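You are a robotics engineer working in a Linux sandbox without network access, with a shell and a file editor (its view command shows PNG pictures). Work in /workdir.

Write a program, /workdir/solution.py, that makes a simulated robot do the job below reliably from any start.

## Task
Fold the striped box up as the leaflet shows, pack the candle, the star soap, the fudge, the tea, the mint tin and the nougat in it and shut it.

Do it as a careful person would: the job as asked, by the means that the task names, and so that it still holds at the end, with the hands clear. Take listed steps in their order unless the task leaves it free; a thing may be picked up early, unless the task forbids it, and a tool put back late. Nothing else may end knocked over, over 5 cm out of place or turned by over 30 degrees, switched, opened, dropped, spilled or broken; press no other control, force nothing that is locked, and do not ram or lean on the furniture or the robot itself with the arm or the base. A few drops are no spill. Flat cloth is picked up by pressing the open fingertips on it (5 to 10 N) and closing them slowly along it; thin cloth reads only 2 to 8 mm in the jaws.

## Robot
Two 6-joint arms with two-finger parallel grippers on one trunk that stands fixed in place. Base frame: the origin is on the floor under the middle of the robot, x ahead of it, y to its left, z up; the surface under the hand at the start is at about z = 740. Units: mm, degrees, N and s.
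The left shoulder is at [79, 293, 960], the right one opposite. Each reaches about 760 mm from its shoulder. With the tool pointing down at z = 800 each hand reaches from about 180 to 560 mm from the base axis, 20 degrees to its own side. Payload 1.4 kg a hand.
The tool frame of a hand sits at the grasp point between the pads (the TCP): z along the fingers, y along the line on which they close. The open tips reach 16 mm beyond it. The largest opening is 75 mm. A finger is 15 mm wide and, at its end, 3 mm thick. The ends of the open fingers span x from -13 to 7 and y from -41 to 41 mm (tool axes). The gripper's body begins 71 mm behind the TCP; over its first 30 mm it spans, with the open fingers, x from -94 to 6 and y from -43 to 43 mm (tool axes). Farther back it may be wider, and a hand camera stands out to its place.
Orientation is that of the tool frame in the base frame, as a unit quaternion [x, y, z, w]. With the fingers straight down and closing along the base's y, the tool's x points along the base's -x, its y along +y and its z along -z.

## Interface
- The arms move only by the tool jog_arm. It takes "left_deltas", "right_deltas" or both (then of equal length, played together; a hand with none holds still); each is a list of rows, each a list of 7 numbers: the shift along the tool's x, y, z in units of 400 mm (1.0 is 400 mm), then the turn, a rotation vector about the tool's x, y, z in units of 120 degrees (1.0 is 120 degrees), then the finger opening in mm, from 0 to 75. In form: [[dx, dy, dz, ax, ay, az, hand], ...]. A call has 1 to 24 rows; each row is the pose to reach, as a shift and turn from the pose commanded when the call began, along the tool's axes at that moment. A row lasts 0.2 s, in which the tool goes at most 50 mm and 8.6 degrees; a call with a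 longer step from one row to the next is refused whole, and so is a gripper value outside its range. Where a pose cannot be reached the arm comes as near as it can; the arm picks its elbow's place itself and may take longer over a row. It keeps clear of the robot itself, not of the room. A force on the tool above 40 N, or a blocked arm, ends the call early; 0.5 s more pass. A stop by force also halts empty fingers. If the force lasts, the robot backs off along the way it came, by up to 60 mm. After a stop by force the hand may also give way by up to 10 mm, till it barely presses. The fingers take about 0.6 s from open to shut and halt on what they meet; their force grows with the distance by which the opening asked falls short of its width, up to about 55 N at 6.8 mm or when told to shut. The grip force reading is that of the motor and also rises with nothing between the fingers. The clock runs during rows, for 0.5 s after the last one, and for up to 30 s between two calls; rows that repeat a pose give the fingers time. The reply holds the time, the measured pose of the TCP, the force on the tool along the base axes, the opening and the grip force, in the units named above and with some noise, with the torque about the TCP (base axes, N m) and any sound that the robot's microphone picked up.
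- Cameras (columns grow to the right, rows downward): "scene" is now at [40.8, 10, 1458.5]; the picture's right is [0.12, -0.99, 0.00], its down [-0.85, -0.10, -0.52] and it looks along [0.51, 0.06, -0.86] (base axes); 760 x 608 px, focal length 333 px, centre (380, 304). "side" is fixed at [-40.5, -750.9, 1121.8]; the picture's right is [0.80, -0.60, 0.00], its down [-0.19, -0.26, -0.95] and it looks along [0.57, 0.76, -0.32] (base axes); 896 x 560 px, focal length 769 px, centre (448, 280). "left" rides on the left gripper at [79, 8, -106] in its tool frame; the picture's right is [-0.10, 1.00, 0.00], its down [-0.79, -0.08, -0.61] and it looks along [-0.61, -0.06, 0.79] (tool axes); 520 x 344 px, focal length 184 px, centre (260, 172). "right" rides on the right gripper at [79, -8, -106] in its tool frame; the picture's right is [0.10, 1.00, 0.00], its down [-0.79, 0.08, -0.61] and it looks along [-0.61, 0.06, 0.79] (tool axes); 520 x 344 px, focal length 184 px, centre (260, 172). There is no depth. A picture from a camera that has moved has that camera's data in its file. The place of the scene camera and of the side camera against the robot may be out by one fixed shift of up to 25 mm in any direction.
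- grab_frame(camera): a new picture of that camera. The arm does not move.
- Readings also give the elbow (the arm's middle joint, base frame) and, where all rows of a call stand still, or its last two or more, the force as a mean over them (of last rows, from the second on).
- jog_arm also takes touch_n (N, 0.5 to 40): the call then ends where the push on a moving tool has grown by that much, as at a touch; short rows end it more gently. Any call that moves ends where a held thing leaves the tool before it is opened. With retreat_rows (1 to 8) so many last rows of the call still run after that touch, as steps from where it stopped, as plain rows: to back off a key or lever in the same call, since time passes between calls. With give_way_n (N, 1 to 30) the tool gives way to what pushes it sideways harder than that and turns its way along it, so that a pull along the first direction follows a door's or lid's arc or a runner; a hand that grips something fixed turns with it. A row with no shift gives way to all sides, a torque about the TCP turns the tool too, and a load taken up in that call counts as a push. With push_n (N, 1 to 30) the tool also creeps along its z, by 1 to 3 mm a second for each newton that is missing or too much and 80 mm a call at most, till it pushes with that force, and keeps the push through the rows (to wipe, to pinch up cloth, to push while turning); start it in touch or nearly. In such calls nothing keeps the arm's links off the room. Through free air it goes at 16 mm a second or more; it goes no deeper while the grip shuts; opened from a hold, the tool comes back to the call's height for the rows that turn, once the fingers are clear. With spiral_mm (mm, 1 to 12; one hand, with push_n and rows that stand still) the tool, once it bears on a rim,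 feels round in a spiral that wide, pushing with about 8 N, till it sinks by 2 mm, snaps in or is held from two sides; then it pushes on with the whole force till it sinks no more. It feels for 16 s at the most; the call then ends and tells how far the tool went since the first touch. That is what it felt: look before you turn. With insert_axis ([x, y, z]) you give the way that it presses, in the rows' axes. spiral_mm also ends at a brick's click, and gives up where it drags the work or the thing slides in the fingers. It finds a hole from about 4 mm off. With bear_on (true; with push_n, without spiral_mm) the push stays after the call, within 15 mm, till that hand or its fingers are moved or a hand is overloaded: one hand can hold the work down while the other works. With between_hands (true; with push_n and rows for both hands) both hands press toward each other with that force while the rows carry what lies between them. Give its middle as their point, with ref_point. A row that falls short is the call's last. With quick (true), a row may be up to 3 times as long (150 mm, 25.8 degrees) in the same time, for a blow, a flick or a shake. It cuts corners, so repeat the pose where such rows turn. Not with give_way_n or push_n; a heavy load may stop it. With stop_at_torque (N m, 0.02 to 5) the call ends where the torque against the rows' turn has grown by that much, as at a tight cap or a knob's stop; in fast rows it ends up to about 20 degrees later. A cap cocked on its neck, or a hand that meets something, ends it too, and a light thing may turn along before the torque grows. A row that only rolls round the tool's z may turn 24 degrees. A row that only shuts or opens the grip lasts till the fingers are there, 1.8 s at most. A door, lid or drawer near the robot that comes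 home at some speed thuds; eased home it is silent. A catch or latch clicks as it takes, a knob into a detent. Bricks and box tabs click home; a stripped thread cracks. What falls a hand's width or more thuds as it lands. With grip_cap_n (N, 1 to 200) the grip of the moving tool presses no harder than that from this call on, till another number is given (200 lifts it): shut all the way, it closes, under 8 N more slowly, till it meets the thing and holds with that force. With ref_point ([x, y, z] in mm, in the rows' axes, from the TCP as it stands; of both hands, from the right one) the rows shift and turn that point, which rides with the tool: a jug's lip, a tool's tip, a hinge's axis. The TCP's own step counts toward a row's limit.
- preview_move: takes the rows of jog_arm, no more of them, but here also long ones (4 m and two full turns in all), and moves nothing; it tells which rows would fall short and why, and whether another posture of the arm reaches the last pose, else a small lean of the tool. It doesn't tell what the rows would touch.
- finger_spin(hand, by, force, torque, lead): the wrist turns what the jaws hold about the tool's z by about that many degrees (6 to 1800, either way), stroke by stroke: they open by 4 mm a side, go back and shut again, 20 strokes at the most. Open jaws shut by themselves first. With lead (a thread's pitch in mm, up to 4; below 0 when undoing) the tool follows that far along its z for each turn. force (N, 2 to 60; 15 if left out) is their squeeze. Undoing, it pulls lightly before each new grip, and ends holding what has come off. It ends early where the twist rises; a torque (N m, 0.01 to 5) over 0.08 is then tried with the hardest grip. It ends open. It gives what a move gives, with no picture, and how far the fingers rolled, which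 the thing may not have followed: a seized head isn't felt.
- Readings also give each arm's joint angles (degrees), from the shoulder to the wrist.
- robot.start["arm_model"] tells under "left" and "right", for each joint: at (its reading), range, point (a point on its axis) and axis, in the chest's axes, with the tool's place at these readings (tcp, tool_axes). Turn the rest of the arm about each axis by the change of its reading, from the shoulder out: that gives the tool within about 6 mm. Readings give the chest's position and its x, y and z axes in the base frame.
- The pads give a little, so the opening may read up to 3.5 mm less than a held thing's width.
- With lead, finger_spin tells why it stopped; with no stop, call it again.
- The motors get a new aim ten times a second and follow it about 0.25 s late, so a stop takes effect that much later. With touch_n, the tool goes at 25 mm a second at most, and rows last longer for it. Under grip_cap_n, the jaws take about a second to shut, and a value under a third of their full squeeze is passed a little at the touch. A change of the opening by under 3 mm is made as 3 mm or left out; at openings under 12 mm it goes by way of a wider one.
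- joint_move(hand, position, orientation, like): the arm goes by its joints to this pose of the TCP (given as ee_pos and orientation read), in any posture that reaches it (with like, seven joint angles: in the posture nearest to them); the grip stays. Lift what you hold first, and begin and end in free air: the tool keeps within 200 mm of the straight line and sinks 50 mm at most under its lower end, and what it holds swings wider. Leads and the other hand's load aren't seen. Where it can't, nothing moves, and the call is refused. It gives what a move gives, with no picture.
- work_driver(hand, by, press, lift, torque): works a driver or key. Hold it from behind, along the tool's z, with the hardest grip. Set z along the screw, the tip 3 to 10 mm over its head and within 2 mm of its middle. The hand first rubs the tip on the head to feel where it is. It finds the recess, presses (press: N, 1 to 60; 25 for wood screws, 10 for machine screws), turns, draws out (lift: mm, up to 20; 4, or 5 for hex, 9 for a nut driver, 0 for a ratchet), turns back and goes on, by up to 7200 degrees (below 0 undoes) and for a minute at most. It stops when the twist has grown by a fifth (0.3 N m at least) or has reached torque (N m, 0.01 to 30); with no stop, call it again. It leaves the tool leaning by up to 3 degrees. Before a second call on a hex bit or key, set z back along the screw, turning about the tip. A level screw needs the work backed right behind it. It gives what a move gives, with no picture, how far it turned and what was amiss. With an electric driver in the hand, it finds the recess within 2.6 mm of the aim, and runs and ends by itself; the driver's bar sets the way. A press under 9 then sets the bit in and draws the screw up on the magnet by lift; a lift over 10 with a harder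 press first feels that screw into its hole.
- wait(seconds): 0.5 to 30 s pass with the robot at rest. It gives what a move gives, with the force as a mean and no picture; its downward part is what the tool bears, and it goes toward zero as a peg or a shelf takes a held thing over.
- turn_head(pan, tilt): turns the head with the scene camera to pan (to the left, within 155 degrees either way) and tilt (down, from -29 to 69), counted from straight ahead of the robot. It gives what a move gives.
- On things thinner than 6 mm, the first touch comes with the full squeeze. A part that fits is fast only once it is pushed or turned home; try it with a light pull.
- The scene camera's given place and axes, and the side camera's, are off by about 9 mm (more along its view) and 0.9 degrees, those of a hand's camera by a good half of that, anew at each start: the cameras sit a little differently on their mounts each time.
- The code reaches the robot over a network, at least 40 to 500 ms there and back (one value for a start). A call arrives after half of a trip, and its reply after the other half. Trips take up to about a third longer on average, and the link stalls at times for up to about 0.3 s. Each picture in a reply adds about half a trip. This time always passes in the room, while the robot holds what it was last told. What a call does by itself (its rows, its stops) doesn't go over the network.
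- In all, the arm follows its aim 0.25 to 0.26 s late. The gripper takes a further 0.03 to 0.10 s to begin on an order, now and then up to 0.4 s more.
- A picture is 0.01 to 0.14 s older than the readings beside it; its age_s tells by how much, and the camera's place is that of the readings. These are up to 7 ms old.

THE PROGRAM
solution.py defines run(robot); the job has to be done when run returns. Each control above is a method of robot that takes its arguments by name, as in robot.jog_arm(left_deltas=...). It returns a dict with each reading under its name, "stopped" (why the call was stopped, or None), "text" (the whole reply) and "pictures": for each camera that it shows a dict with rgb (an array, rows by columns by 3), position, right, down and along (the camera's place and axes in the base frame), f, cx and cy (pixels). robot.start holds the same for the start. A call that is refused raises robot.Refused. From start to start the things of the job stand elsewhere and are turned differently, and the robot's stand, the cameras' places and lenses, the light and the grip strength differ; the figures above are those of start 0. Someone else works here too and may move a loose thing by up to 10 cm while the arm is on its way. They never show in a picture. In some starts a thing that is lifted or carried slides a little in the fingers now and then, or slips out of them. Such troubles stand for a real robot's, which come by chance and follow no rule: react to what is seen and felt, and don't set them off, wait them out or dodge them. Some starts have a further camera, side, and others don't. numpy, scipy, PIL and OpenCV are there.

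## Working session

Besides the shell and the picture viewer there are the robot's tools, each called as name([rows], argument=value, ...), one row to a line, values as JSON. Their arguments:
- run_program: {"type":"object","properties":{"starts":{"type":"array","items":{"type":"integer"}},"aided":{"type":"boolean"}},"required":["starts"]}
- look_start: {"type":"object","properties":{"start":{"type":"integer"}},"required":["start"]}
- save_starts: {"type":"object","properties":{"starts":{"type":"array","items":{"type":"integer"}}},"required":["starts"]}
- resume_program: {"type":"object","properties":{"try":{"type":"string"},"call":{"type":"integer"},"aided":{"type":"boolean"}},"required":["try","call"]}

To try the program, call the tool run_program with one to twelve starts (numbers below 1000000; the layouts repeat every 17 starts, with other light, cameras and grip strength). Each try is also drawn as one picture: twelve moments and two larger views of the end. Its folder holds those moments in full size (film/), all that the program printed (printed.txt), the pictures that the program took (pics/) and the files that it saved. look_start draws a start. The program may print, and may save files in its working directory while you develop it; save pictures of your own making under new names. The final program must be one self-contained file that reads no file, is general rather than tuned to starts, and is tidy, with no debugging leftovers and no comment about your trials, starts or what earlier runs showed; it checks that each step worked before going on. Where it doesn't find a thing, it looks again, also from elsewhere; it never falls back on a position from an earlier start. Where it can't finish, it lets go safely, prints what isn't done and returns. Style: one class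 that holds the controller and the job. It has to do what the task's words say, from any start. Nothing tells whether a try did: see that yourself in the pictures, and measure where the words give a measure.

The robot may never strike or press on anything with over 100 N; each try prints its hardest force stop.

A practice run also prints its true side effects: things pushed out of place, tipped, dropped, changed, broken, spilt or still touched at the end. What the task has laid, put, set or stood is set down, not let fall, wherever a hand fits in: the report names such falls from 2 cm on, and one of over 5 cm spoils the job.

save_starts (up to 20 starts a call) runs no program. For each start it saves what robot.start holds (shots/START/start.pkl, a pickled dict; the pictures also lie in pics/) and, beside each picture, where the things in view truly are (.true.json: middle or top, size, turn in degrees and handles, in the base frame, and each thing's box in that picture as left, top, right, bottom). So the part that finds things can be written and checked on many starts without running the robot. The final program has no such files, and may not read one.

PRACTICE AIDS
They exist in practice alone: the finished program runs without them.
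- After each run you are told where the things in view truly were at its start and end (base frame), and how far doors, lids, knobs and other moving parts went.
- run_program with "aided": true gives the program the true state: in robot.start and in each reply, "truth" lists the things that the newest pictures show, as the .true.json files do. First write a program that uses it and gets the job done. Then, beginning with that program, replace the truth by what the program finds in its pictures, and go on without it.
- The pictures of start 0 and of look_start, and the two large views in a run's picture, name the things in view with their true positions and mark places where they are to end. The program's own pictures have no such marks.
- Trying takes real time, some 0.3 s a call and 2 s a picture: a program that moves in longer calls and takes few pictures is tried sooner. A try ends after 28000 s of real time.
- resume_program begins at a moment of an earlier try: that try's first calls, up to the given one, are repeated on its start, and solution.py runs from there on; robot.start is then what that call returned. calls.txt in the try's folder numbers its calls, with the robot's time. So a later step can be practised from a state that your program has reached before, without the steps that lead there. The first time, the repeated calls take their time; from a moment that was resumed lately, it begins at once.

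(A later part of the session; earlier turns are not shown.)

```bash
cd /workdir; for r in 043 046 048; do dev/L $r 230 | cut -c1-190 | sed -E 's/follow ([0-9]+) \[[^]]*\]/f\1/'; done
```

```text
043_start12
356 731s bring [392.7 -278.9 740. ] 177.2 [368. -256. 740.] 207.0 74.49
359 741s pinched tip [90.7 4.1 36.1] e [-0.3 0.6 0.4] F [0. 0. 0.] w 1.4 24.9 inner=41 nfe=80 ffe=81 nbe=-26 fbe=-22 [409 -222 0 y177 t0]
364 746s see right 0.87 129 [-3.5 6.4 1.4] -0.7
371 765s pinched tip [2.9 -144.8 28.9] e [-0.4 0.1 1.7] F [1. -1. 2.] w 1.4 15.2 front=3 top=3 inner=48 nfe=80 ffe=81 nbe=-26 fbe=-22 [389 -201 0 y179 t0]
372 771s lifted tip [1.6 -89.9 84.9] e [-1.7 -0.4 -0.9] F [2. -6. -4.] w 1.4 14.9 front=67 inner=26 nfe=86 ns=83 ffe=86 nbe=-26 fbe=-22 [388 -201 0 y180 t0]
376 777s released tip [14.8 -127.7 107.9] e [0.4 -0.7 -2.1] F [-0. 0. -1.] w 19.4 0.1 front=34 inner=38 nfe=80 ns=83 ffe=81 fs=85 nbe=-26 fbe=-22 [388 -201 0 y180 t0]
376 777s KEEP f 376 10:52:22
379 781s f0 tip [9.3 -120.5 58.1] e [-0.5 -1.2 1. ] F [2. -3. 1.] w 0.0 45.4 front=38 top=2 inner=44 nfe=80 ns=83 ffe=81 fs=85 nbe=-26 fbe=-22 [388 -201 0 y180 t0]
380 783s f1 tip [9.6 -106.5 65.1] e [-0.2 -0.3 0.7] F [3. -4. 1.] w 0.0 45.3 front=50 top=2 inner=46 nfe=82 ns=82 ffe=83 fs=85 nbe=-26 fbe=-22 [388 -201 0 y180 t0]
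381 784s f2 tip [8.8 -100.6 66.4] e [0.3 0.9 1.3] F [2. -4. 0.] w 19.8 0.0 front=62 top=3 inner=51 nfe=84 ns=82 ffe=85 fs=85 nbe=-26 fbe=-22 [388 -201 0 y180 t0]
382 786s f3 tip [8.1 -94.8 65.5] e [0.6 1.5 1.3] F [0. -1. 1.] w 40.0 0.0 front=74 top=4 inner=55 ns=82 fs=85 nbe=-26 fbe=-22 [388 -201 0 y180 t0]
383 787s f4 tip [8.4 -85.5 64.3] e [0.7 2.3 0. ] F [4. -5. 1.] w 45.7 0.0 front=83 top=5 inner=59 ns=82 fs=85 nbe=-26 fbe=-22 [388 -201 0 y180 t0]
384 788s f5 tip [8.6 -77.9 63.6] e [0.3 2.2 -0.1] F [3. -5. 2.] w 45.7 0.0 top=6 inner=62 ns=82 fs=85 nbe=-26 fbe=-22 [388 -201 0 y180 t0]
385 789s f6 tip [9. -75.8 60.8] e [0.2 2.1 0.6] F [3. -4. 2.] w 45.7 0.0 top=8 inner=71 ns=82 fs=85 nbe=-25 fbe=-22 [388 -201 0 y180 t0]
386 790s f7 tip [9.2 -75.6 56.6] e [-0.3 1.2 0.3] F [3. -4. 4.] w 45.7 0.1 top=10 inner=86 ns=82 fs=85 nbe=-25 fbe=-22 [388 -201 0 y180 t0]
387 791s f8 tip [8.9 -73.7 54.2] e [-1.1 0.9 1.9] F [3. -5. 8.] w 41.8 0.0 top=10 inner=95 ns=83 fs=85 nbe=-25 fbe=-22 [388 -201 0 y180 t0]
388 792s f9 tip [9.3 -71.3 51.9] e [-0.7 1.3 5.2] F [1. -0. 11.] w 35.6 0.1 top=11 inner=100 ns=83 fs=85 nbe=-25 fbe=-22 [388 -201 0 y180 t0]
389 793s f10 tip [8.3 -68.5 46.4] e [-1.7 3. 5.2] F [1. -0. 12.] w 31.0 0.2 top=16 inner=106 ns=84 fs=85 nbe=-25 fbe=-22 [388 -201 0 y180 t0]
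390 795s f11 tip [6.6 -62.4 37.6] e [-3.4 8.1 1.4] F [1. 0. 9.] w 24.8 0.4 top=20 inner=113 ns=85 fs=85 nbe=-25 fbe=-22 [388 -201 0 y180 t0]
391 797s # ['stopped in row 1 (left hand): the held thing left the tool; the commanded pose is now the measured one']
393 799s f12 tip [7. -65.7 29.5] e [-3. 4.3 -2.4] F [3. -2. 5.] w 18.7 1.9 top=34 inner=121 fs=85 nbe=-25 fbe=-22 [388 -201 0 y180 t0]
394 800s # ['stopped in row 1 (left hand): the held thing left the tool; the commanded pose is now the measured one']
396 802s f13 tip [10.1 -79.6 24.3] e [0.1 -8.5 -4.9] F [4. -5. 2.] w 14.0 2.2 top=38 inner=127 fs=85 nbe=-25 fbe=-22 [384 -187 0 y179 t0]
397 802s KEEP g 397 10:52:59
399 805s squeezed tip [10.7 -76.8 27.2] e [0.7 -5.8 -2. ] F [0. -0. -0.] w 5.4 31.0 top=53 inner=126 fs=85 nbe=-25 fbe=-22 [384 -191 1 y179 t1]
402 808s squeezed tip [10.3 -76.8 27.4] e [0.3 -5.7 -1.8] F [1. -2. 0.] w 5.0 58.7 top=53 inner=127 fs=85 nbe=-25 fbe=-22 [384 -191 1 y179 t1]
046_start12
379 782s f0 tip [51.4 -121. 57.3] e [-0.4 -1.7 0.3] F [1. -3. 1.] w 0.0 45.2 front=38 top=2 inner=45 nfe=80 ns=83 ffe=81 fs=85 nbe=-26 fbe=-22 [388 -201 0 y180 t0]
380 783s f1 tip [51.2 -106.3 65.6] e [-0.6 -0.1 1.3] F [1. -3. 0.] w 0.0 45.4 front=51 top=2 inner=46 nfe=82 ns=82 ffe=83 fs=85 nbe=-26 fbe=-22 [388 -201 0 y180 t0]
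381 784s f2 tip [51.1 -101.2 66.2] e [0.7 0.3 1.1] F [1. -5. 1.] w 19.8 0.2 front=63 top=3 inner=51 nfe=84 ns=82 ffe=85 fs=85 nbe=-26 fbe=-22 [388 -201 0 y180 t0]
382 786s f3 tip [50.5 -95.4 66. ] e [1.3 0.9 1.7] F [2. -5. 1.] w 40.0 0.2 front=74 top=4 inner=54 ns=82 fs=85 nbe=-26 fbe=-22 [388 -201 0 y180 t0]
383 787s f4 tip [50.2 -85.2 64.8] e [0.8 2.6 0.5] F [2. -4. 1.] w 45.7 0.0 front=84 top=5 inner=58 ns=82 fs=85 nbe=-26 fbe=-22 [388 -201 0 y180 t0]
384 788s f5 tip [50.8 -78. 63.7] e [0.7 2.1 -0.1] F [2. -4. 1.] w 45.7 0.1 top=5 inner=62 ns=82 fs=85 nbe=-26 fbe=-22 [388 -201 0 y180 t0]
385 789s f6 tip [51.3 -75.9 60.3] e [0.6 2. 0.1] F [2. -5. 2.] w 45.7 0.0 top=8 inner=74 ns=82 fs=85 nbe=-26 fbe=-22 [388 -201 0 y180 t0]
386 790s f7 tip [51.7 -75.6 57.2] e [0.3 1.2 0.8] F [2. -6. 5.] w 45.7 0.1 top=11 inner=86 ns=82 fs=85 nbe=-26 fbe=-22 [388 -201 0 y180 t0]
387 791s f8 tip [52. -73.9 55.1] e [-0. 0.7 2.8] F [2. -4. 9.] w 41.8 0.1 top=11 inner=95 ns=83 fs=85 nbe=-26 fbe=-22 [388 -201 0 y180 t0]
388 792s f9 tip [51.6 -72.2 52. ] e [-0.4 0.4 5.3] F [2. -4. 14.] w 35.6 0.1 top=13 inner=101 ns=84 fs=85 nbe=-26 fbe=-22 [388 -201 0 y180 t0]
389 794s f10 tip [48.2 -65.2 44.7] e [-3.8 6.3 3.5] F [1. 0. 10.] w 30.6 0.1 top=17 inner=108 ns=84 fs=85 nbe=-26 fbe=-22 [388 -201 0 y180 t0]
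390 795s f11 tip [48.1 -62.3 37.3] e [-3.9 8.2 1.1] F [-0. 1. 9.] w 24.8 0.9 top=23 inner=113 ns=85 fs=85 nbe=-26 fbe=-22 [388 -201 0 y180 t0]
391 797s # ['stopped in row 1 (left hand): the held thing left the tool; the commanded pose is now the measured one']
392 798s # ['stopped (left hand): the held thing left the tool; the commanded pose is now the measured one']
394 800s f12 tip [49. -64.9 30. ] e [-3. 5.1 -1.9] F [-0. 4. 4.] w 18.7 1.0 top=32 inner=122 fs=85 nbe=-25 fbe=-22 [388 -201 0 y180 t0]
395 801s f13 tip [49.8 -67.1 27.5] e [-2.2 4. -1.7] F [-1. 2. 3.] w 14.0 0.8 top=38 inner=126 fs=85 nbe=-25 fbe=-22 [388 -201 0 y180 t0]
396 801s right tip [42.1 16.6 0.7] e [2.1 1.6 -2.9] F [1. -1. 17.] w 0.0 39.8 top=38 inner=126 fs=85 nbe=-25 fbe=-22 [388 -201 0 y180 t0]
397 804s squeezed tip [48.4 -68.4 27.2] e [-1.5 -1.3 -0.3] F [-0. 1. 1.] w 5.8 14.3 top=52 inner=126 fs=85 nbe=-25 fbe=-22 [388 -201 0 y180 t0]
402 813s KEEP h 402 11:03:29
404 815s press 5 tip [-61.1 -69.1 56.2] e [-1.1 -1.3 0.2] F [-4. -3. 10.] w 0.0 40.0 top=55 inner=125 nbe=-25 fbe=-22 [388 -201 1 y180 t1]
406 817s press 10 tip [-61. -69.4 54.9] e [-1. -1.6 -1.1] F [-4. -2. 15.] w 0.0 40.1 top=55 inner=125 nbe=-25 fbe=-22 [388 -201 1 y180 t1]
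408 819s press 15 tip [-61.6 -69.2 54.3] e [-1.6 -1.4 -1.7] F [-3. -2. 18.] w 0.0 40.3 top=55 inner=124 nbe=-25 fbe=-22 [388 -201 1 y179 t1]
410 821s press 20 tip [-61.3 -68.8 53.8] e [-1.3 -1. -2.2] F [-3. -2. 21.] w 0.0 40.2 top=55 inner=124 nbe=-25 fbe=-22 [388 -201 1 y179 t1]
412 823s press 25 tip [-60.1 -68.9 52.3] e [-0.1 -1. -3.7] F [-1. -1. 25.] w 0.0 39.9 top=56 inner=124 nbe=-25 fbe=-22 [388 -201 1 y179 t1]
414 824s press 30 tip [-59.2 -68.4 51.3] e [0.8 -0.6 -4.7] F [-0. -1. 28.] w 0.0 39.6 top=56 inner=124 nbe=-25 fbe=-22 [388 -201 1 y179 t1]
421 834s released tip [116.3 316.1 220. ] e [-1.2 -1.8 -4. ] F [-1. 1. 0.] w 0.0 40.4 front=52 top=32 inner=74 nbe=-25 fbe=-22 [376 -192 0 y-179 t0]
048_start12
406 820s # ['heard: click, click']
415 833s see right 0.95 276 [-0.6 -0.7 0.6] 0.0 nbe -10>-24~1(-25) fbe -2>-22~1(-22)
415 833s locked tip [1.9 121.1 127.8] e [1.2 0.4 -2.2] F [-1. -0. -0.] w 74.9 0.1 nbe=-25 fbe=-22 [388 -201 0 y179 t0]
415 833s KEEP k 415 11:23:03
420 848s pinched tip [-107.2 106.7 37.7] e [0.3 0.3 -0.7] F [0. -0. 1.] w 0.7 58.9 nbe=-25 fbe=-22 [386 -202 0 y179 t0]
422 860s twisted tip [-74.3 29.8 38.9] e [-1.2 0.6 -0.1] F [1. 0. -0.] w 0.7 58.8 nbe=-25 fbe=152 [390 -200 1 y178 t0]
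427 867s see right 0.99 148 [-0.8 -0. 0.3] -1.3 fbe 92>92~15(84)
429 870s far tip [-50.5 61.4 86.7] e [-0.9 0.3 -3.3] F [-1. -0. -1.] w 19.8 0.2 nbe=-25 fbe=84 [389 -201 0 y178 t0]
434 884s pinched tip [106.6 98.6 39.2] e [0.8 -1. 0.7] F [0. -0. 0.] w 0.7 59.3 nbe=-24 fbe=84 [388 -201 0 y178 t0]
436 895s twisted tip [75.5 36. 39.9] e [-0.6 0.5 0.9] F [-2. -2. 5.] w 0.7 59.1 nbe=152 fbe=84 [387 -200 1 y180 t1]
441 902s see right 0.98 260 [-0.6 1.5 -0.2] 1.0 nbe 92>92~15(84)
443 905s near tip [57.6 62. 89.9] e [-0.2 1.1 -0.1] F [-1. 0. -1.] w 19.8 0.2 nbe=84 fbe=84 [387 -200 0 y180 t0]
443 905s KEEP l 443 11:24:08
```

```bash
cd /workdir/dev && wc -l *.py && cat core.py
```

```text
    26 cal0.py
    27 cal1.py
    31 cal2.py
    57 cal3.py
    61 cal4.py
   246 core.py
    44 dev2.py
    46 dv.py
    16 ev.py
   198 fold.py
    16 lg.py
   110 lib.py
   140 lid.py
    84 model.py
    18 mont.py
    23 off.py
    23 ov.py
   142 pack.py
   351 setup.py
   307 sight.py
    28 st.py
  1994 total
import re
from contextlib import suppress

import cv2
import numpy as np
from scipy.spatial.transform import Rotation

HANDS = ("left", "right")
DOWN = np.diag([-1.0, 1.0, -1.0])
JOINTS = [0, 1, 3, 4, 5, 6]
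STIFFNESS = np.array([220.0, 350.0, 190.0, 22.0, 14.0, 11.0])
SAG = np.array([0.0, 0.08, 0.03, 0.55, 0.9, 0.0])


def pose(p=(0, 0, 0), R=None):
    T = np.eye(4)
    T[:3, 3] = p
    if R is not None:
        T[:3, :3] = R
    return T


def unit(v):
    v = np.asarray(v, float)
    return v / np.linalg.norm(v, axis=-1, keepdims=True)


def rot(axis, degrees):
    axis = np.eye(3)["xyz".index(axis)] if isinstance(axis, str) else unit(axis)
    return cv2.Rodrigues(axis * np.radians(degrees))[0]


def rotvec(R):
    return np.degrees(Rotation.from_matrix(R).as_rotvec())


def inv(T):
    return pose(-T[:3, :3].T @ T[:3, 3], T[:3, :3].T)


def apply(T, points):
    return np.asarray(points, float) @ T[:3, :3].T + T[:3, 3]


def about(point, axis, degrees):
    R = rot(axis, degrees)
    return pose(np.asarray(point, float) - R @ point, R)


def twist(x):
    return pose(x[:3], cv2.Rodrigues(np.radians(np.asarray(x[3:6], float)))[0])


def blend(A, B, share):
    turn = Rotation.from_matrix(A[:3, :3].T @ B[:3, :3]).as_rotvec() * share
    return pose(A[:3, 3] + share * (B[:3, 3] - A[:3, 3]), A[:3, :3] @ cv2.Rodrigues(turn)[0])


def steps(A, B, shift, turn):
    D = inv(A) @ B
    return int(np.ceil(max(np.linalg.norm(D[:3, 3]) / shift, np.linalg.norm(rotvec(D[:3, :3])) / turn, 0.01)))


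def aim(fingers, camera):
    z = unit(fingers)
    x = unit(np.asarray(camera, float) - z * (z @ camera))
    return np.c_[x, np.cross(z, x), z]


def place(point, R, tip=(0, 0, 16)):
    return pose(np.asarray(point, float) - R @ np.asarray(tip, float), R)


def sin(degrees):
    return np.sin(np.radians(degrees))


def cos(degrees):
    return np.cos(np.radians(degrees))


class Trouble(Exception):
    pass


class Core:
    def __init__(self, robot, model=None):
        self.robot = robot
        self.state = robot.start
        self.clicks = 0
        self.carrying = False
        model = model or robot.start["arm_model"]
        self.arm = {h: self.read_arm(model[h], robot.start["chest position"]) for h in HANDS}
        self.offset = {h: np.zeros(6) for h in HANDS}
        self.sent = {h: self.reading(h) for h in HANDS}
        self.grip = {h: 75.0 for h in HANDS}
        self.load = {h: np.zeros(3) for h in HANDS}
        self.goal = {h: self.hand(h) for h in HANDS}

    @staticmethod
    def read_arm(model, chest):
        at = np.array(model["at"])[JOINTS]
        p = np.array(model["point"])[JOINTS] + [0, 0, round(chest[2], -1)]
        axes = unit(np.array(model["axis"])[JOINTS])
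        wrist = p[5] + axes[5] * ((p[4] - p[5]) @ axes[5])
        out = unit(np.r_[p[3, :2] - p[0, :2], 0])
        fore = p[3] - p[2]
        tcp = np.array(model["tcp"]) + [0, 0, round(chest[2], -1)]
        return dict(base=np.r_[p[0, :2], p[1, 2]], shoulder=(p[1] - p[0]) @ out,
                    upper=np.linalg.norm(p[2] - p[1]), fore=np.linalg.norm(fore),
                    kink=np.degrees(np.arctan2(fore @ out, fore[2])) - at[1] - at[2],
                    neck=np.linalg.norm(wrist - p[3]), wrist=np.array(model["tool_axes"]) @ (wrist - tcp),
                    range=np.array(model["range"])[JOINTS])

    def chain(self, h, q):
        a = self.arm[h]
        out, left, up = np.array([cos(q[0]), sin(q[0]), 0]), np.array([-sin(q[0]), cos(q[0]), 0]), np.array([0, 0, 1.0])
        lean = lambda angle: sin(angle) * out + cos(angle) * up
        pitch = q[1] + q[2] + q[3]
        shoulder = a["base"] + a["shoulder"] * out
        elbow = shoulder + a["upper"] * lean(q[1])
        knuckle = elbow + a["fore"] * lean(q[1] + q[2] + a["kink"])
        wrist = knuckle + a["neck"] * lean(pitch)
        z = lean(pitch) * sin(q[4]) + left * cos(q[4])
        x = lean(pitch + 90) * cos(q[5]) + np.cross(z, lean(pitch + 90)) * sin(q[5])
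        R = np.c_[x, np.cross(z, x), z]
        return (pose(wrist - R @ a["wrist"], R), np.array([a["base"], shoulder, elbow, knuckle, wrist, wrist]),
                np.array([up, left, left, left, lean(pitch + 90), z]))

    def solve(self, h, T):
        a = self.arm[h]
        w = apply(T, a["wrist"]) - a["base"]
        turn = np.degrees(np.arctan2(w[1], w[0]))
        out, left = np.array([cos(turn), sin(turn), 0]), np.array([-sin(turn), cos(turn), 0])
        x, z = T[:3, 0], T[:3, 2]
        pitch = np.degrees(np.arctan2(z @ out, z[2])) % 360
        r, s = w @ out - a["shoulder"] - a["neck"] * sin(pitch), w[2] - a["neck"] * cos(pitch)
        c = (r * r + s * s - a["upper"] ** 2 - a["fore"] ** 2) / (2 * a["upper"] * a["fore"])
        bend = np.degrees(np.arccos(np.clip(c, -1, 1))) - 100 * max(c - 0.94, 0) * 10
        lift = np.degrees(np.arctan2(r, s) - np.arctan2(a["fore"] * sin(bend), a["upper"] + a["fore"] * cos(bend)))
        e = cos(pitch) * out - sin(pitch) * np.array([0, 0, 1.0])
        roll = np.degrees(np.arctan2(x @ np.cross(z, e), x @ e))
        elbow = bend - a["kink"]
        return np.array([turn, lift, elbow, pitch - lift - elbow, np.degrees(np.arccos(np.clip(z @ left, -1, 1))), roll])

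    def margin(self, h, q):
        limits = self.arm[h]["range"]
        return min(np.minimum(q - limits[:, 0], limits[:, 1] - q).min(), q[2] + self.arm[h]["kink"] - 20)

    def torques(self, h, q, force):
        T, points, axes = self.chain(h, q)
        masses = [(1, points[1:3].mean(0), 1.3), (2, points[2:4].mean(0), 1.0), (4, points[4], 0.85), (5, apply(T, [-40, 0, -90]), 0.65)]
        weight = sum(np.where(np.arange(6) <= j, (np.cross(c - points, [0, 0, -9.8 * m]) * axes).sum(1), 0) for j, c, m in masses)
        return weight / 1000, (np.cross(apply(T, [0, 0, 16]) - points, force) * axes).sum(1) / 1000

    def true_pose(self, h, read, offset=None):
        q = self.solve(h, read)
        return self.chain(h, q + (self.offset[h] if offset is None else offset) + SAG * self.torques(h, q, np.zeros(3))[0])[0]

    def command(self, h, T, force):
        q = self.solve(h, T)
        weight, push = self.torques(h, q, force)
        q = q - self.offset[h] - SAG * weight + np.degrees(push / STIFFNESS)
        return self.chain(h, q)[0], q

    def reading(self, h):
        return pose(self.state[h + "_ee_pos"], Rotation.from_quat(self.state[h + "_orientation"]).as_matrix())

    def hand(self, h):
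        return self.true_pose(h, self.reading(h))

    def force(self, h):
        return np.array(self.state.get(h + "_mean force", self.state[h + "_wrist_force"]))

    def call(self, name, **args):
        reply = getattr(self.robot, name)(**args)
        if "t" in reply:
            self.state = reply
            self.clicks += sum(line.count("click") for line in reply["text"].splitlines() if line.startswith("heard"))
        return reply

    def play(self, rows, grips=None, **options):
        """Runs lists of commanded poses, one list a hand. Raises Trouble where they are cut short."""
        count = max(map(len, rows.values()))
        fill = lambda items: list(items) + list(items[-1:]) * (count - len(items))
        todo = {h: list(zip(fill(poses), fill((grips or {}).get(h) or [self.grip[h]]))) for h, poses in rows.items()}
        while any(todo.values()):
            gap, args = max(steps(self.sent[h], todo[h][0][0], 49, 8.5) for h in rows), {}
            for h in rows:
                T, width = todo[h][0]
                todo[h] = [(blend(self.sent[h], T, k / gap), width) for k in range(1, gap)] + todo[h]
                deltas = [(inv(self.sent[h]) @ T, width) for T, width in todo[h][:24]]
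                args[h + "_deltas"] = [[*map(float, D[:3, 3] / 400), *map(float, rotvec(D[:3, :3]) / 120), float(np.clip(w, 0, 75))] for D, w in deltas]
            reply = self.call("jog_arm", **args, **options)
            why = reply["stopped"] or next((line for line in reply["text"].splitlines() if "out of reach" in line or "blocked" in line), None)
            for h in rows:
                T, self.grip[h] = todo[h][:24][-1]
                self.sent[h] = self.reading(h) if why else T
            for h in HANDS if why else ():
                self.sync(h)
            done = 24
            if why and "held thing left" in why and not self.carrying:
                done = min(int(re.search(r"row (\d+)", reply["text"]).group(1)), *map(len, todo.values())) - 1
            elif why:
                for h in rows:
                    self.goal[h], self.load[h], self.grip[h] = self.true_pose(h, self.sent[h]), np.zeros(3), self.state[h + "_width"]
                raise Trouble(why)
            todo = {h: left[done:] for h, left in todo.items()}
        return reply

    def plan(self, h, path, grip=None, force=None, step=40, turn=7.5):
        """Rows through true poses in straight lines; grip and force (the push, base axes) hold for the end or for each pose."""
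        path = [path] if isinstance(path, np.ndarray) and path.ndim == 2 else list(path)
        force = np.zeros(3) if force is None else np.asarray(force, float)
        forces = force if force.ndim == 2 else np.linspace(self.load[h], force, len(path) + 1)[1:]
        gradual = np.ndim(grip) > 0
        grips = grip if gradual else [self.grip[h] if grip is None else grip] * len(path)
        rows, widths = [self.sent[h]], []
        last, push, width = self.goal[h], self.load[h], self.grip[h]
        for T, next_push, next_width in zip(path, forces, grips):
            count = steps(last, T, step, turn)
            for share in np.arange(1, count + 1) / count:
                C, q = self.command(h, blend(last, T, share), push + share * (next_push - push))
                if self.margin(h, q) < 0.5:
                    raise Trouble(f"the {h} hand can't reach {T[:3, 3].round()} {q.round()}")
                parts = steps(rows[-1], C, 48, 8.4)
                rows += [blend(rows[-1], C, k / parts) for k in range(1, parts + 1)]
                widths += [width + share * (next_width - width) if gradual else next_width] * parts
            last, push, width = T, next_push, next_width
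        self.goal[h], self.load[h] = last, push
        return rows[1:], widths

    def move(self, h, path, grip=None, force=None, step=40, turn=7.5, rest=0, **options):
        rows, widths = self.plan(h, path, grip, force, step, turn)
        return self.play({h: rows + rows[-1:] * rest}, {h: widths}, **options)

    def arc(self, h, stops):
        """The poses that a hand passes as it goes by its joints from one true pose through the others."""
        joints = [self.solve(h, T) for T in stops]
        return [self.chain(h, q)[0] for a, b in zip(joints, joints[1:]) for q in np.linspace(a, b, int(abs(b - a).max() / 6) + 2)[1:]]

    def sync(self, h):
        """Makes the robot's commanded pose the one that the program keeps."""
        T = self.sent[h]
        with suppress(self.robot.Refused):
            self.call("joint_move", hand=h, position=T[:3, 3].tolist(), orientation=Rotation.from_matrix(T[:3, :3]).as_quat().tolist())
```

```bash
cd /workdir/dev && cat sight.py
```

```text
from core import *
from scipy.optimize import least_squares

TABLE = 740.0
CARD = 1.5
UP = np.array([0.0, 0.0, 1.0])


def mirrored(points):
    return [(-u, v) for u, v in points[::-1]]


def symmetric(points):
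    return points + mirrored(points)


def cut_blank():
    """The panels of the blank as name: (parent, point on the crease, fold axis, outline); v runs from front to lid."""
    panels = {"base": (None, (0, 0), (1, 0), symmetric([(91, -69.5), (91, 69.5)])),
              "front": ("base", (0, -69.5), (-1, 0), symmetric([(91, -121.5), (91, -69.5)])),
              "top": ("front", (0, -121.5), (-1, 0), symmetric([(88.5, -126.4), (88.5, -121.5)])),
              "inner": ("top", (0, -126.4), (-1, 0), symmetric([(85.3, -176.8), (88.5, -126.4)])),
              "back": ("base", (0, 69.5), (1, 0), symmetric([(91, 69.5), (91, 122.5)])),
              "lid": ("back", (0, 122.5), (1, 0), symmetric([(87.7, 122.5), (87.7, 254)])),
              "flap": ("lid", (0, 254), (1, 0), symmetric([(82, 254), (72, 299.3)]))}
    for s, end, way in ((1, "near", list), (-1, "far", mirrored)):
        side = end + " side"
        panels[side] = ("base", (91 * s, 0), (0, -s), way([(91, -67.2), (143, -67.2), (143, 67.2), (91, 67.2)]))
        panels[end + " front ear"] = (side, (0, -67.2), (-1, 0), way([(92.3, -127.3), (130.5, -127.3), (141.2, -108), (141.2, -67.2), (92.3, -67.2)]))
        panels[end + " back ear"] = (side, (0, 67.2), (1, 0), way([(92.3, 67.2), (141.2, 67.2), (141.2, 103), (130.5, 124), (92.3, 124)]))
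        panels[end + " wing"] = ("lid", (87.7 * s, 0), (0, -s), way([(87.7, 124.5), (103.9, 130.5), (118.4, 146), (132.5, 174.5), (132.5, 232.4), (87.7, 250)]))
    return panels


PANELS = cut_blank()


def frames(angles):
    """Where each panel lies in the frame of the box."""
    found = {"base": pose(UP * CARD / 2)}
    for name, (parent, point, axis, _) in list(PANELS.items())[1:]:
        found[name] = found[parent] @ about([*point, 0], [*axis, 0], angles.get(name, 0))
    return found


def carried(name, by):
    return name is not None and (name == by or carried(PANELS[name][0], by))


def rim(step):
    """Points along all panel edges: panel, place and outward normal, in the flat blank."""
    names, points, normals = [], [], []
    for name, (_, _, _, outline) in PANELS.items():
        for a, b in zip(np.array(outline, float), np.roll(outline, -1, 0)):
            count = int(np.linalg.norm(b - a) / step)
            for i in range(count):
                names.append(name)
                points.append([*(a + (b - a) * (i + 0.5) / count), 0])
                normals.append(unit([b[1] - a[1], a[0] - b[0], 0]))
    return np.array(names), np.array(points), np.array(normals)


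RIM = rim(5)


def covered(eye, points, placed):
    """Which lines of sight, from the eye through the points, meet a panel."""
    met = np.zeros(len(points), bool)
    for name, T in placed.items():
        start, way = apply(inv(T), eye), (points - eye) @ T[:3, :3]
        far = -start[2] / np.where(abs(way[:, 2]) < 1e-9, 1e-9, way[:, 2])
        spot = start[:2] + far[:, None] * way[:, :2]
        outline = np.array(PANELS[name][3], float)
        edge, reach = np.roll(outline, -1, 0) - outline, spot[:, None] - outline
        met |= (far > 0) & (edge[:, 0] * reach[..., 1] - edge[:, 1] * reach[..., 0] > -0.5 * np.linalg.norm(edge, axis=1)).all(1)
    return met


def project(view, C, points):
    local = (np.asarray(points, float) - C[:3, 3]) @ C[:3, :3]
    return local[..., :2] / np.maximum(local[..., 2:], 1) * view["f"] + view["centre"]


def rays(view, C, pixels):
    flat = (np.asarray(pixels, float) - view["centre"]) / view["f"]
    return np.concatenate([flat, np.ones_like(flat[..., :1])], -1) @ C[:3, :3].T


def sample(image, pixels):
    return cv2.remap(image, np.clip(pixels, -9, 9999).astype(np.float32), None, cv2.INTER_LINEAR)


def blur(image, sigma):
    return cv2.GaussianBlur(image, (0, 0), sigma)


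def level(T):
    return pose([*T[:2, 3], TABLE], rot("z", heading(T[:3, 0])))


def heading(v):
    return np.degrees(np.arctan2(v[1], v[0]))


def nudge(x, pivot):
    return pose(pivot) @ twist(x) @ pose(-np.asarray(pivot, float))


def nominal_mount(h):
    s = 1 if h == "left" else -1
    u, _, v = np.linalg.svd([[-0.097 * s, -0.787, -0.609], [0.995, -0.077 * s, -0.06 * s], [0, -0.612, 0.791]])
    return pose([79.5, 7.77 * s, -106.3], u @ v)


class Sight(Core):
    def __init__(self, robot, model=None):
        super().__init__(robot, model)
        self.mount = {h: nominal_mount(h) for h in HANDS}
        self.head = np.eye(4)
        self.tint = {}
        self.box = None
        self.angles = dict.fromkeys(list(PANELS)[1:], 0.0)
        self.sightings, self.tips, self.stands = [], [], []
        self.errors = np.zeros(30)

    # Pictures

    def look(self, camera):
        return self.prepare(camera, self.call("grab_frame", camera=camera)["pictures"][camera])

    def prepare(self, camera, picture):
        """Adds to a picture its colours relative to the table's, which the camera's cast doesn't change."""
        rgb = np.asarray(picture["rgb"], np.float32) + 1
        chroma = lambda image: np.log(image[..., ::2] / image[..., 1:2])
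        soft, fine = chroma(blur(rgb, 2.0)), chroma(blur(rgb, 0.8))
        light = blur(rgb.mean(2), 1.5)
        if camera not in self.tint:
            green = -soft.sum(2)
            pale = (light > 80) & (soft[..., 0] < -0.02) & (soft[..., 1] < -0.01) & (green < 0.4)
            top = pale & (green > np.percentile(green[pale], 50))
            self.tint[camera] = np.median(soft[top], 0), np.median(light[top])
        tint, bright = self.tint[camera]
        soft, fine = soft - tint, fine - tint
        lit = cv2.erode((light > 0.35 * bright).astype(np.float32), np.ones((3, 3)))
        card = np.clip((soft[..., 1] - 0.45 * abs(soft[..., 0] - 0.02) - 0.035) / 0.02, -1, 1) * lit
        given = pose(picture["position"], np.c_[picture["right"], picture["down"], picture["along"]])
        return dict(camera=camera, given=given, f=picture["f"], centre=np.array([picture["cx"], picture["cy"]]) - 0.5,
                    joints={h: self.solve(h, self.reading(h)) for h in HANDS},
                    rgb=rgb, chroma=soft, lit=lit, card=card, paler=np.clip(fine[..., 1] + 0.5 * fine[..., 0], -0.05, 0.18))

    def camera(self, view):
        h = view["camera"]
        if h not in HANDS:
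            return view["given"] @ self.head
        return self.true_pose(h, view["given"] @ inv(nominal_mount(h))) @ self.mount[h]

    def silhouette(self, view, C, angles):
        """The rim points that a camera sees against the background, with their pixels and outward directions."""
        placed = frames(angles)
        names, flat, normals = RIM
        T = np.array([placed[name] for name in names])
        points = np.einsum("nij,nj->ni", T[:, :3, :3], flat) + T[:, :3, 3]
        out, face = np.einsum("nij,nj->ni", T[:, :3, :3], normals), T[:, :3, 2]
        pixels = project(view, C, points)
        along = project(view, C, points + np.cross(face, out)) - pixels
        across = unit(np.c_[along[:, 1], -along[:, 0]] + 1e-9)
        across *= np.sign(((project(view, C, points + out) - pixels) * across).sum(1))[:, None]
        points = points + face * CARD / 2 * np.sign(((project(view, C, points + face) - pixels) * across).sum(1))[:, None]
        keep = ((points - C[:3, 3]) @ C[:3, 2] > 30) & (abs(pixels - view["centre"]) < view["centre"] + 40).all(1)
        for gap in (2, 6):
            keep &= ~covered(C[:3, 3], C[:3, 3] + rays(view, C, pixels + gap * across), placed)
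        keep &= covered(C[:3, 3], C[:3, 3] + rays(view, C, pixels - 2 * across), placed)
        return names[keep], points[keep], project(view, C, points[keep]), across[keep], placed

    @staticmethod
    def edges(view, pixels, across, reach):
        """How far from each pixel, along its direction, the card ends; and where that could be seen at all."""
        spots = pixels[:, None] + across[:, None] * np.arange(-reach - 3, reach + 4)[:, None]
        step = cv2.filter2D(sample(view["paler"], spots), -1, np.array([[1, 1, 1, 0, -1, -1, -1]]) / 3)[:, 3:-3]
        clear = cv2.erode(sample(view["lit"], spots), np.ones((1, 7)))[:, 3:-3] > 0.99
        step = step * clear
        rows, best = np.arange(len(step)), np.clip((step * np.hanning(6 * reach + 1)[2 * reach:4 * reach + 1]).argmax(1), 1, 2 * reach - 1)
        before, peak, after = step[rows, best - 1], step[rows, best], step[rows, best + 1]
        shift = best - reach + np.clip(0.5 * (before - after) / np.minimum(before - 2 * peak + after, -1e-6), -1, 1)
        green = np.linalg.norm(sample(view["chroma"], spots[:, -2:-1])[:, 0], axis=1) < 0.07
        on_card = sample(view["card"], spots[:, -2:-1])[:, 0] > 0.5
        return shift, peak > 0.045, clear[:, reach] & (green | on_card)

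    def fit(self, view, C, angles, spread, free=None, pivot=(0, 0, 0), reaches=(14, 9, 6, 4, 3, 3)):
        """Fits the camera's pose in the box's frame, and the free angles, to the outline of the card."""
        free = free or {}
        x, weight = np.zeros(6 + len(free)), np.diag(1 / np.square([*spread, *free.values()]))
        result = dict(C=C, angles=angles, share=0, count=0, sigma=dict(free), information=np.zeros((6, 6)))
        for reach in reaches:
            seen, now = nudge(x, pivot) @ C, {**angles, **{name: angles[name] + x[6 + i] for i, name in enumerate(free)}}
            names, points, pixels, across, placed = self.silhouette(view, seen, now)
            if len(points) < 10:
                return result
            shift, found, open_to_view = self.edges(view, pixels, across, reach)
            local = (points - seen[:3, 3]) @ seen[:3, :3]
            slope = np.c_[across, -(across * local[:, :2]).sum(1) / local[:, 2]] * view["f"] / local[:, 2:] @ seen[:3, :3].T
            J = [-slope, -np.radians(np.cross(points - pivot - x[:3], slope))]
            for name in free:
                _, point, axis, _ = PANELS[name]
                sweep = np.cross(placed[name][:3, :3] @ [*axis, 0], points - apply(placed[name], [*point, 0]))
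                J.append((np.radians((sweep * slope).sum(1)) * [carried(other, name) for other in names])[:, None])
            J, scale, change = np.hstack(J), max(reach / 4, 0.7), np.zeros_like(x)
            for _ in range(6):
                miss = shift - J @ change
                trust = found / (scale ** 2 + miss ** 2) / 4
                information = J.T @ (J * trust[:, None])
                change = np.linalg.solve(information + weight, J.T @ (trust * shift) - weight @ x)
            x = x + change
        good = found & (abs(miss) < 1.5)
        sigma = np.sqrt(np.diag(np.linalg.inv(information + weight)))
        return dict(C=nudge(x, pivot) @ C, angles={**angles, **{name: angles[name] + x[6 + i] for i, name in enumerate(free)}},
                    share=(good & open_to_view).sum() / max(open_to_view.sum(), 1), count=good.sum(),
                    sigma=dict(zip(free, sigma[6:])), information=information[:6, :6], doubt=sigma[:6])

    def search(self, view, C, angles, radius, turn, step=8):
        """Slides and turns the box over the table to where the picture shows card inside its outline and none outside."""
        _, points, pixels, across, _ = self.silhouette(view, C, angles)
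        if len(points) < 10:
            return C
        depth = ((points - C[:3, 3]) @ C[:3, 2])[:, None]
        pick = slice(None, None, len(points) // 120 + 1)
        inside, outside = ((C[:3, 3] + rays(view, C, pixels + gap * across * view["f"] / depth) * depth)[pick] for gap in (-step, step))
        line = np.arange(-(radius // step), radius // step + 1) * step
        shifts = np.stack([*np.meshgrid(line, line), np.zeros((len(line),) * 2)], -1).reshape(-1, 1, 3)
        best = -np.inf, C
        for angle in np.arange(-(turn // 3), turn // 3 + 1) * 3:
            R = rot("z", angle)
            score = sum(sign * sample(view["card"], project(view, C, ring @ R.T + shifts)).sum(1) for sign, ring in ((1, inside), (-1, outside)))
            score = score - 0.02 * (np.linalg.norm(shifts[:, 0], axis=1) + abs(angle))
            if score.max() > best[0]:
                best = score.max(), inv(pose(shifts[score.argmax(), 0], R)) @ C
        return best[1]

    def from_above(self, view, image, corner, size, z=TABLE, scale=2):
        """A map of a level plane: rows along x and columns along y from the corner, so many mm a cell."""
        x, y = np.meshgrid(*(c + scale * np.arange(s // scale) for c, s in zip(corner, size)), indexing="ij")
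        return sample(image, project(view, self.camera(view), np.dstack([x, y, np.full(x.shape, z)])))

    def find_blank(self, view):
        """The flat blank anywhere on the table, or None."""
        corner = np.array([80, -700])
        card = cv2.morphologyEx((self.from_above(view, view["card"], corner, (800, 1100)) > 0).astype(np.uint8), cv2.MORPH_OPEN, np.ones((7, 7)))
        count, _, stats, middles = cv2.connectedComponentsWithStats(card)
        if count < 2:
            return None
        middle, fits = corner + 2 * middles[1 + stats[1:, 4].argmax()][::-1], []
        for yaw in range(0, 360, 45):
            guess = pose([*middle, TABLE], rot("z", yaw)) @ pose([0, -60, 0])
            C = self.search(view, inv(guess) @ self.camera(view), {}, 64, 24)
            fits.append(self.fit(view, C, {}, (15, 15, 8, 1, 1, 4), reaches=(8, 5, 3, 3)))
        best = max(fits, key=lambda fit: fit["count"])
        return best if best["share"] > 0.7 and best["count"] > 90 else None

    # Calibration

    def note_fingertips(self, view):
        h = view["camera"]
        for side in (-1, 1):
            tip = np.array([5.8, side * (self.state[h + "_width"] / 2 + 1.4), 16])
            left, top = (project(view, self.mount[h], tip) - 16).astype(int)
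            patch = cv2.resize(view["rgb"][top:top + 46, left:left + 32].mean(2), None, fx=4, fy=4, interpolation=cv2.INTER_CUBIC)
            dark, bright = np.percentile(patch[-24:], 5), np.median(patch[:40])
            labels = cv2.connectedComponents((patch < (dark + bright) / 2).astype(np.uint8))[1]
            if bright - dark > 50 and labels[-1].any():
                rows, columns = np.nonzero(labels == np.bincount(labels[-1])[1:].argmax() + 1)
                if rows.min() > 0:
                    apex = np.array([left, top]) + np.array([columns[rows < rows.min() + 4].mean() + 0.5, rows.min()]) / 4 - 0.5
                    self.tips.append((h, tip, (apex - view["centre"]) / view["f"]))

    def note_sighting(self, view, fit):
        loose = np.diag(np.square([0.7, 0.7, 0.5, 0.12, 0.12, 0.15]))
        root = np.linalg.cholesky(np.linalg.inv(np.linalg.inv(fit["information"] + 1e-4 * np.eye(6)) + loose)).T
        self.sightings.append((dict(camera=view["camera"], given=view["given"]), len(self.stands) - 1, fit["C"], root))

    def adopt(self, errors):
        self.errors = errors
        for h, part in zip(HANDS, errors[:24].reshape(2, 12)):
            self.offset[h], self.mount[h] = part[:6], nominal_mount(h) @ twist(part[6:])
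        self.head = twist(errors[24:])

    def adjust(self):
        """Finds the joint offsets, the cameras' seats and the blank's stands that agree best with all sightings."""
        usual = np.array([3, 3, 3, 3, 3, 3, 5, 5, 5, 0.6, 0.6, 0.6] * 2 + [12, 12, 12, 0.9, 0.9, 0.9])
        stand = lambda x, i: self.stands[i] @ twist([*x[30 + 3 * i:32 + 3 * i], 0, 0, 0, x[32 + 3 * i]])

        def misses(x):
            self.adopt(x[:30])
            rows = [x[:30] / usual, x[30:] / 200]
            for view, i, C, root in self.sightings:
                D = inv(stand(x, i)) @ self.camera(view) @ inv(C)
                rows.append(root @ np.r_[D[:3, 3], np.degrees(cv2.Rodrigues(D[:3, :3])[0].ravel())])
            for h, tip, seen in self.tips:
                local = apply(inv(self.mount[h]), tip)
                rows.append((local[:2] / local[2] - seen) * 250)
            return np.concatenate(rows)

        before = {h: self.command(h, self.goal[h], np.zeros(3))[0] for h in HANDS}
        x = least_squares(misses, np.r_[self.errors, np.zeros(3 * len(self.stands))], loss="soft_l1", f_scale=2, max_nfev=12).x
        self.adopt(x[:30])
        self.stands = [stand(x, i) for i in range(len(self.stands))]
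        self.box = self.stands[-1]
        self.goal = {h: self.true_pose(h, before[h]) for h in HANDS}
```

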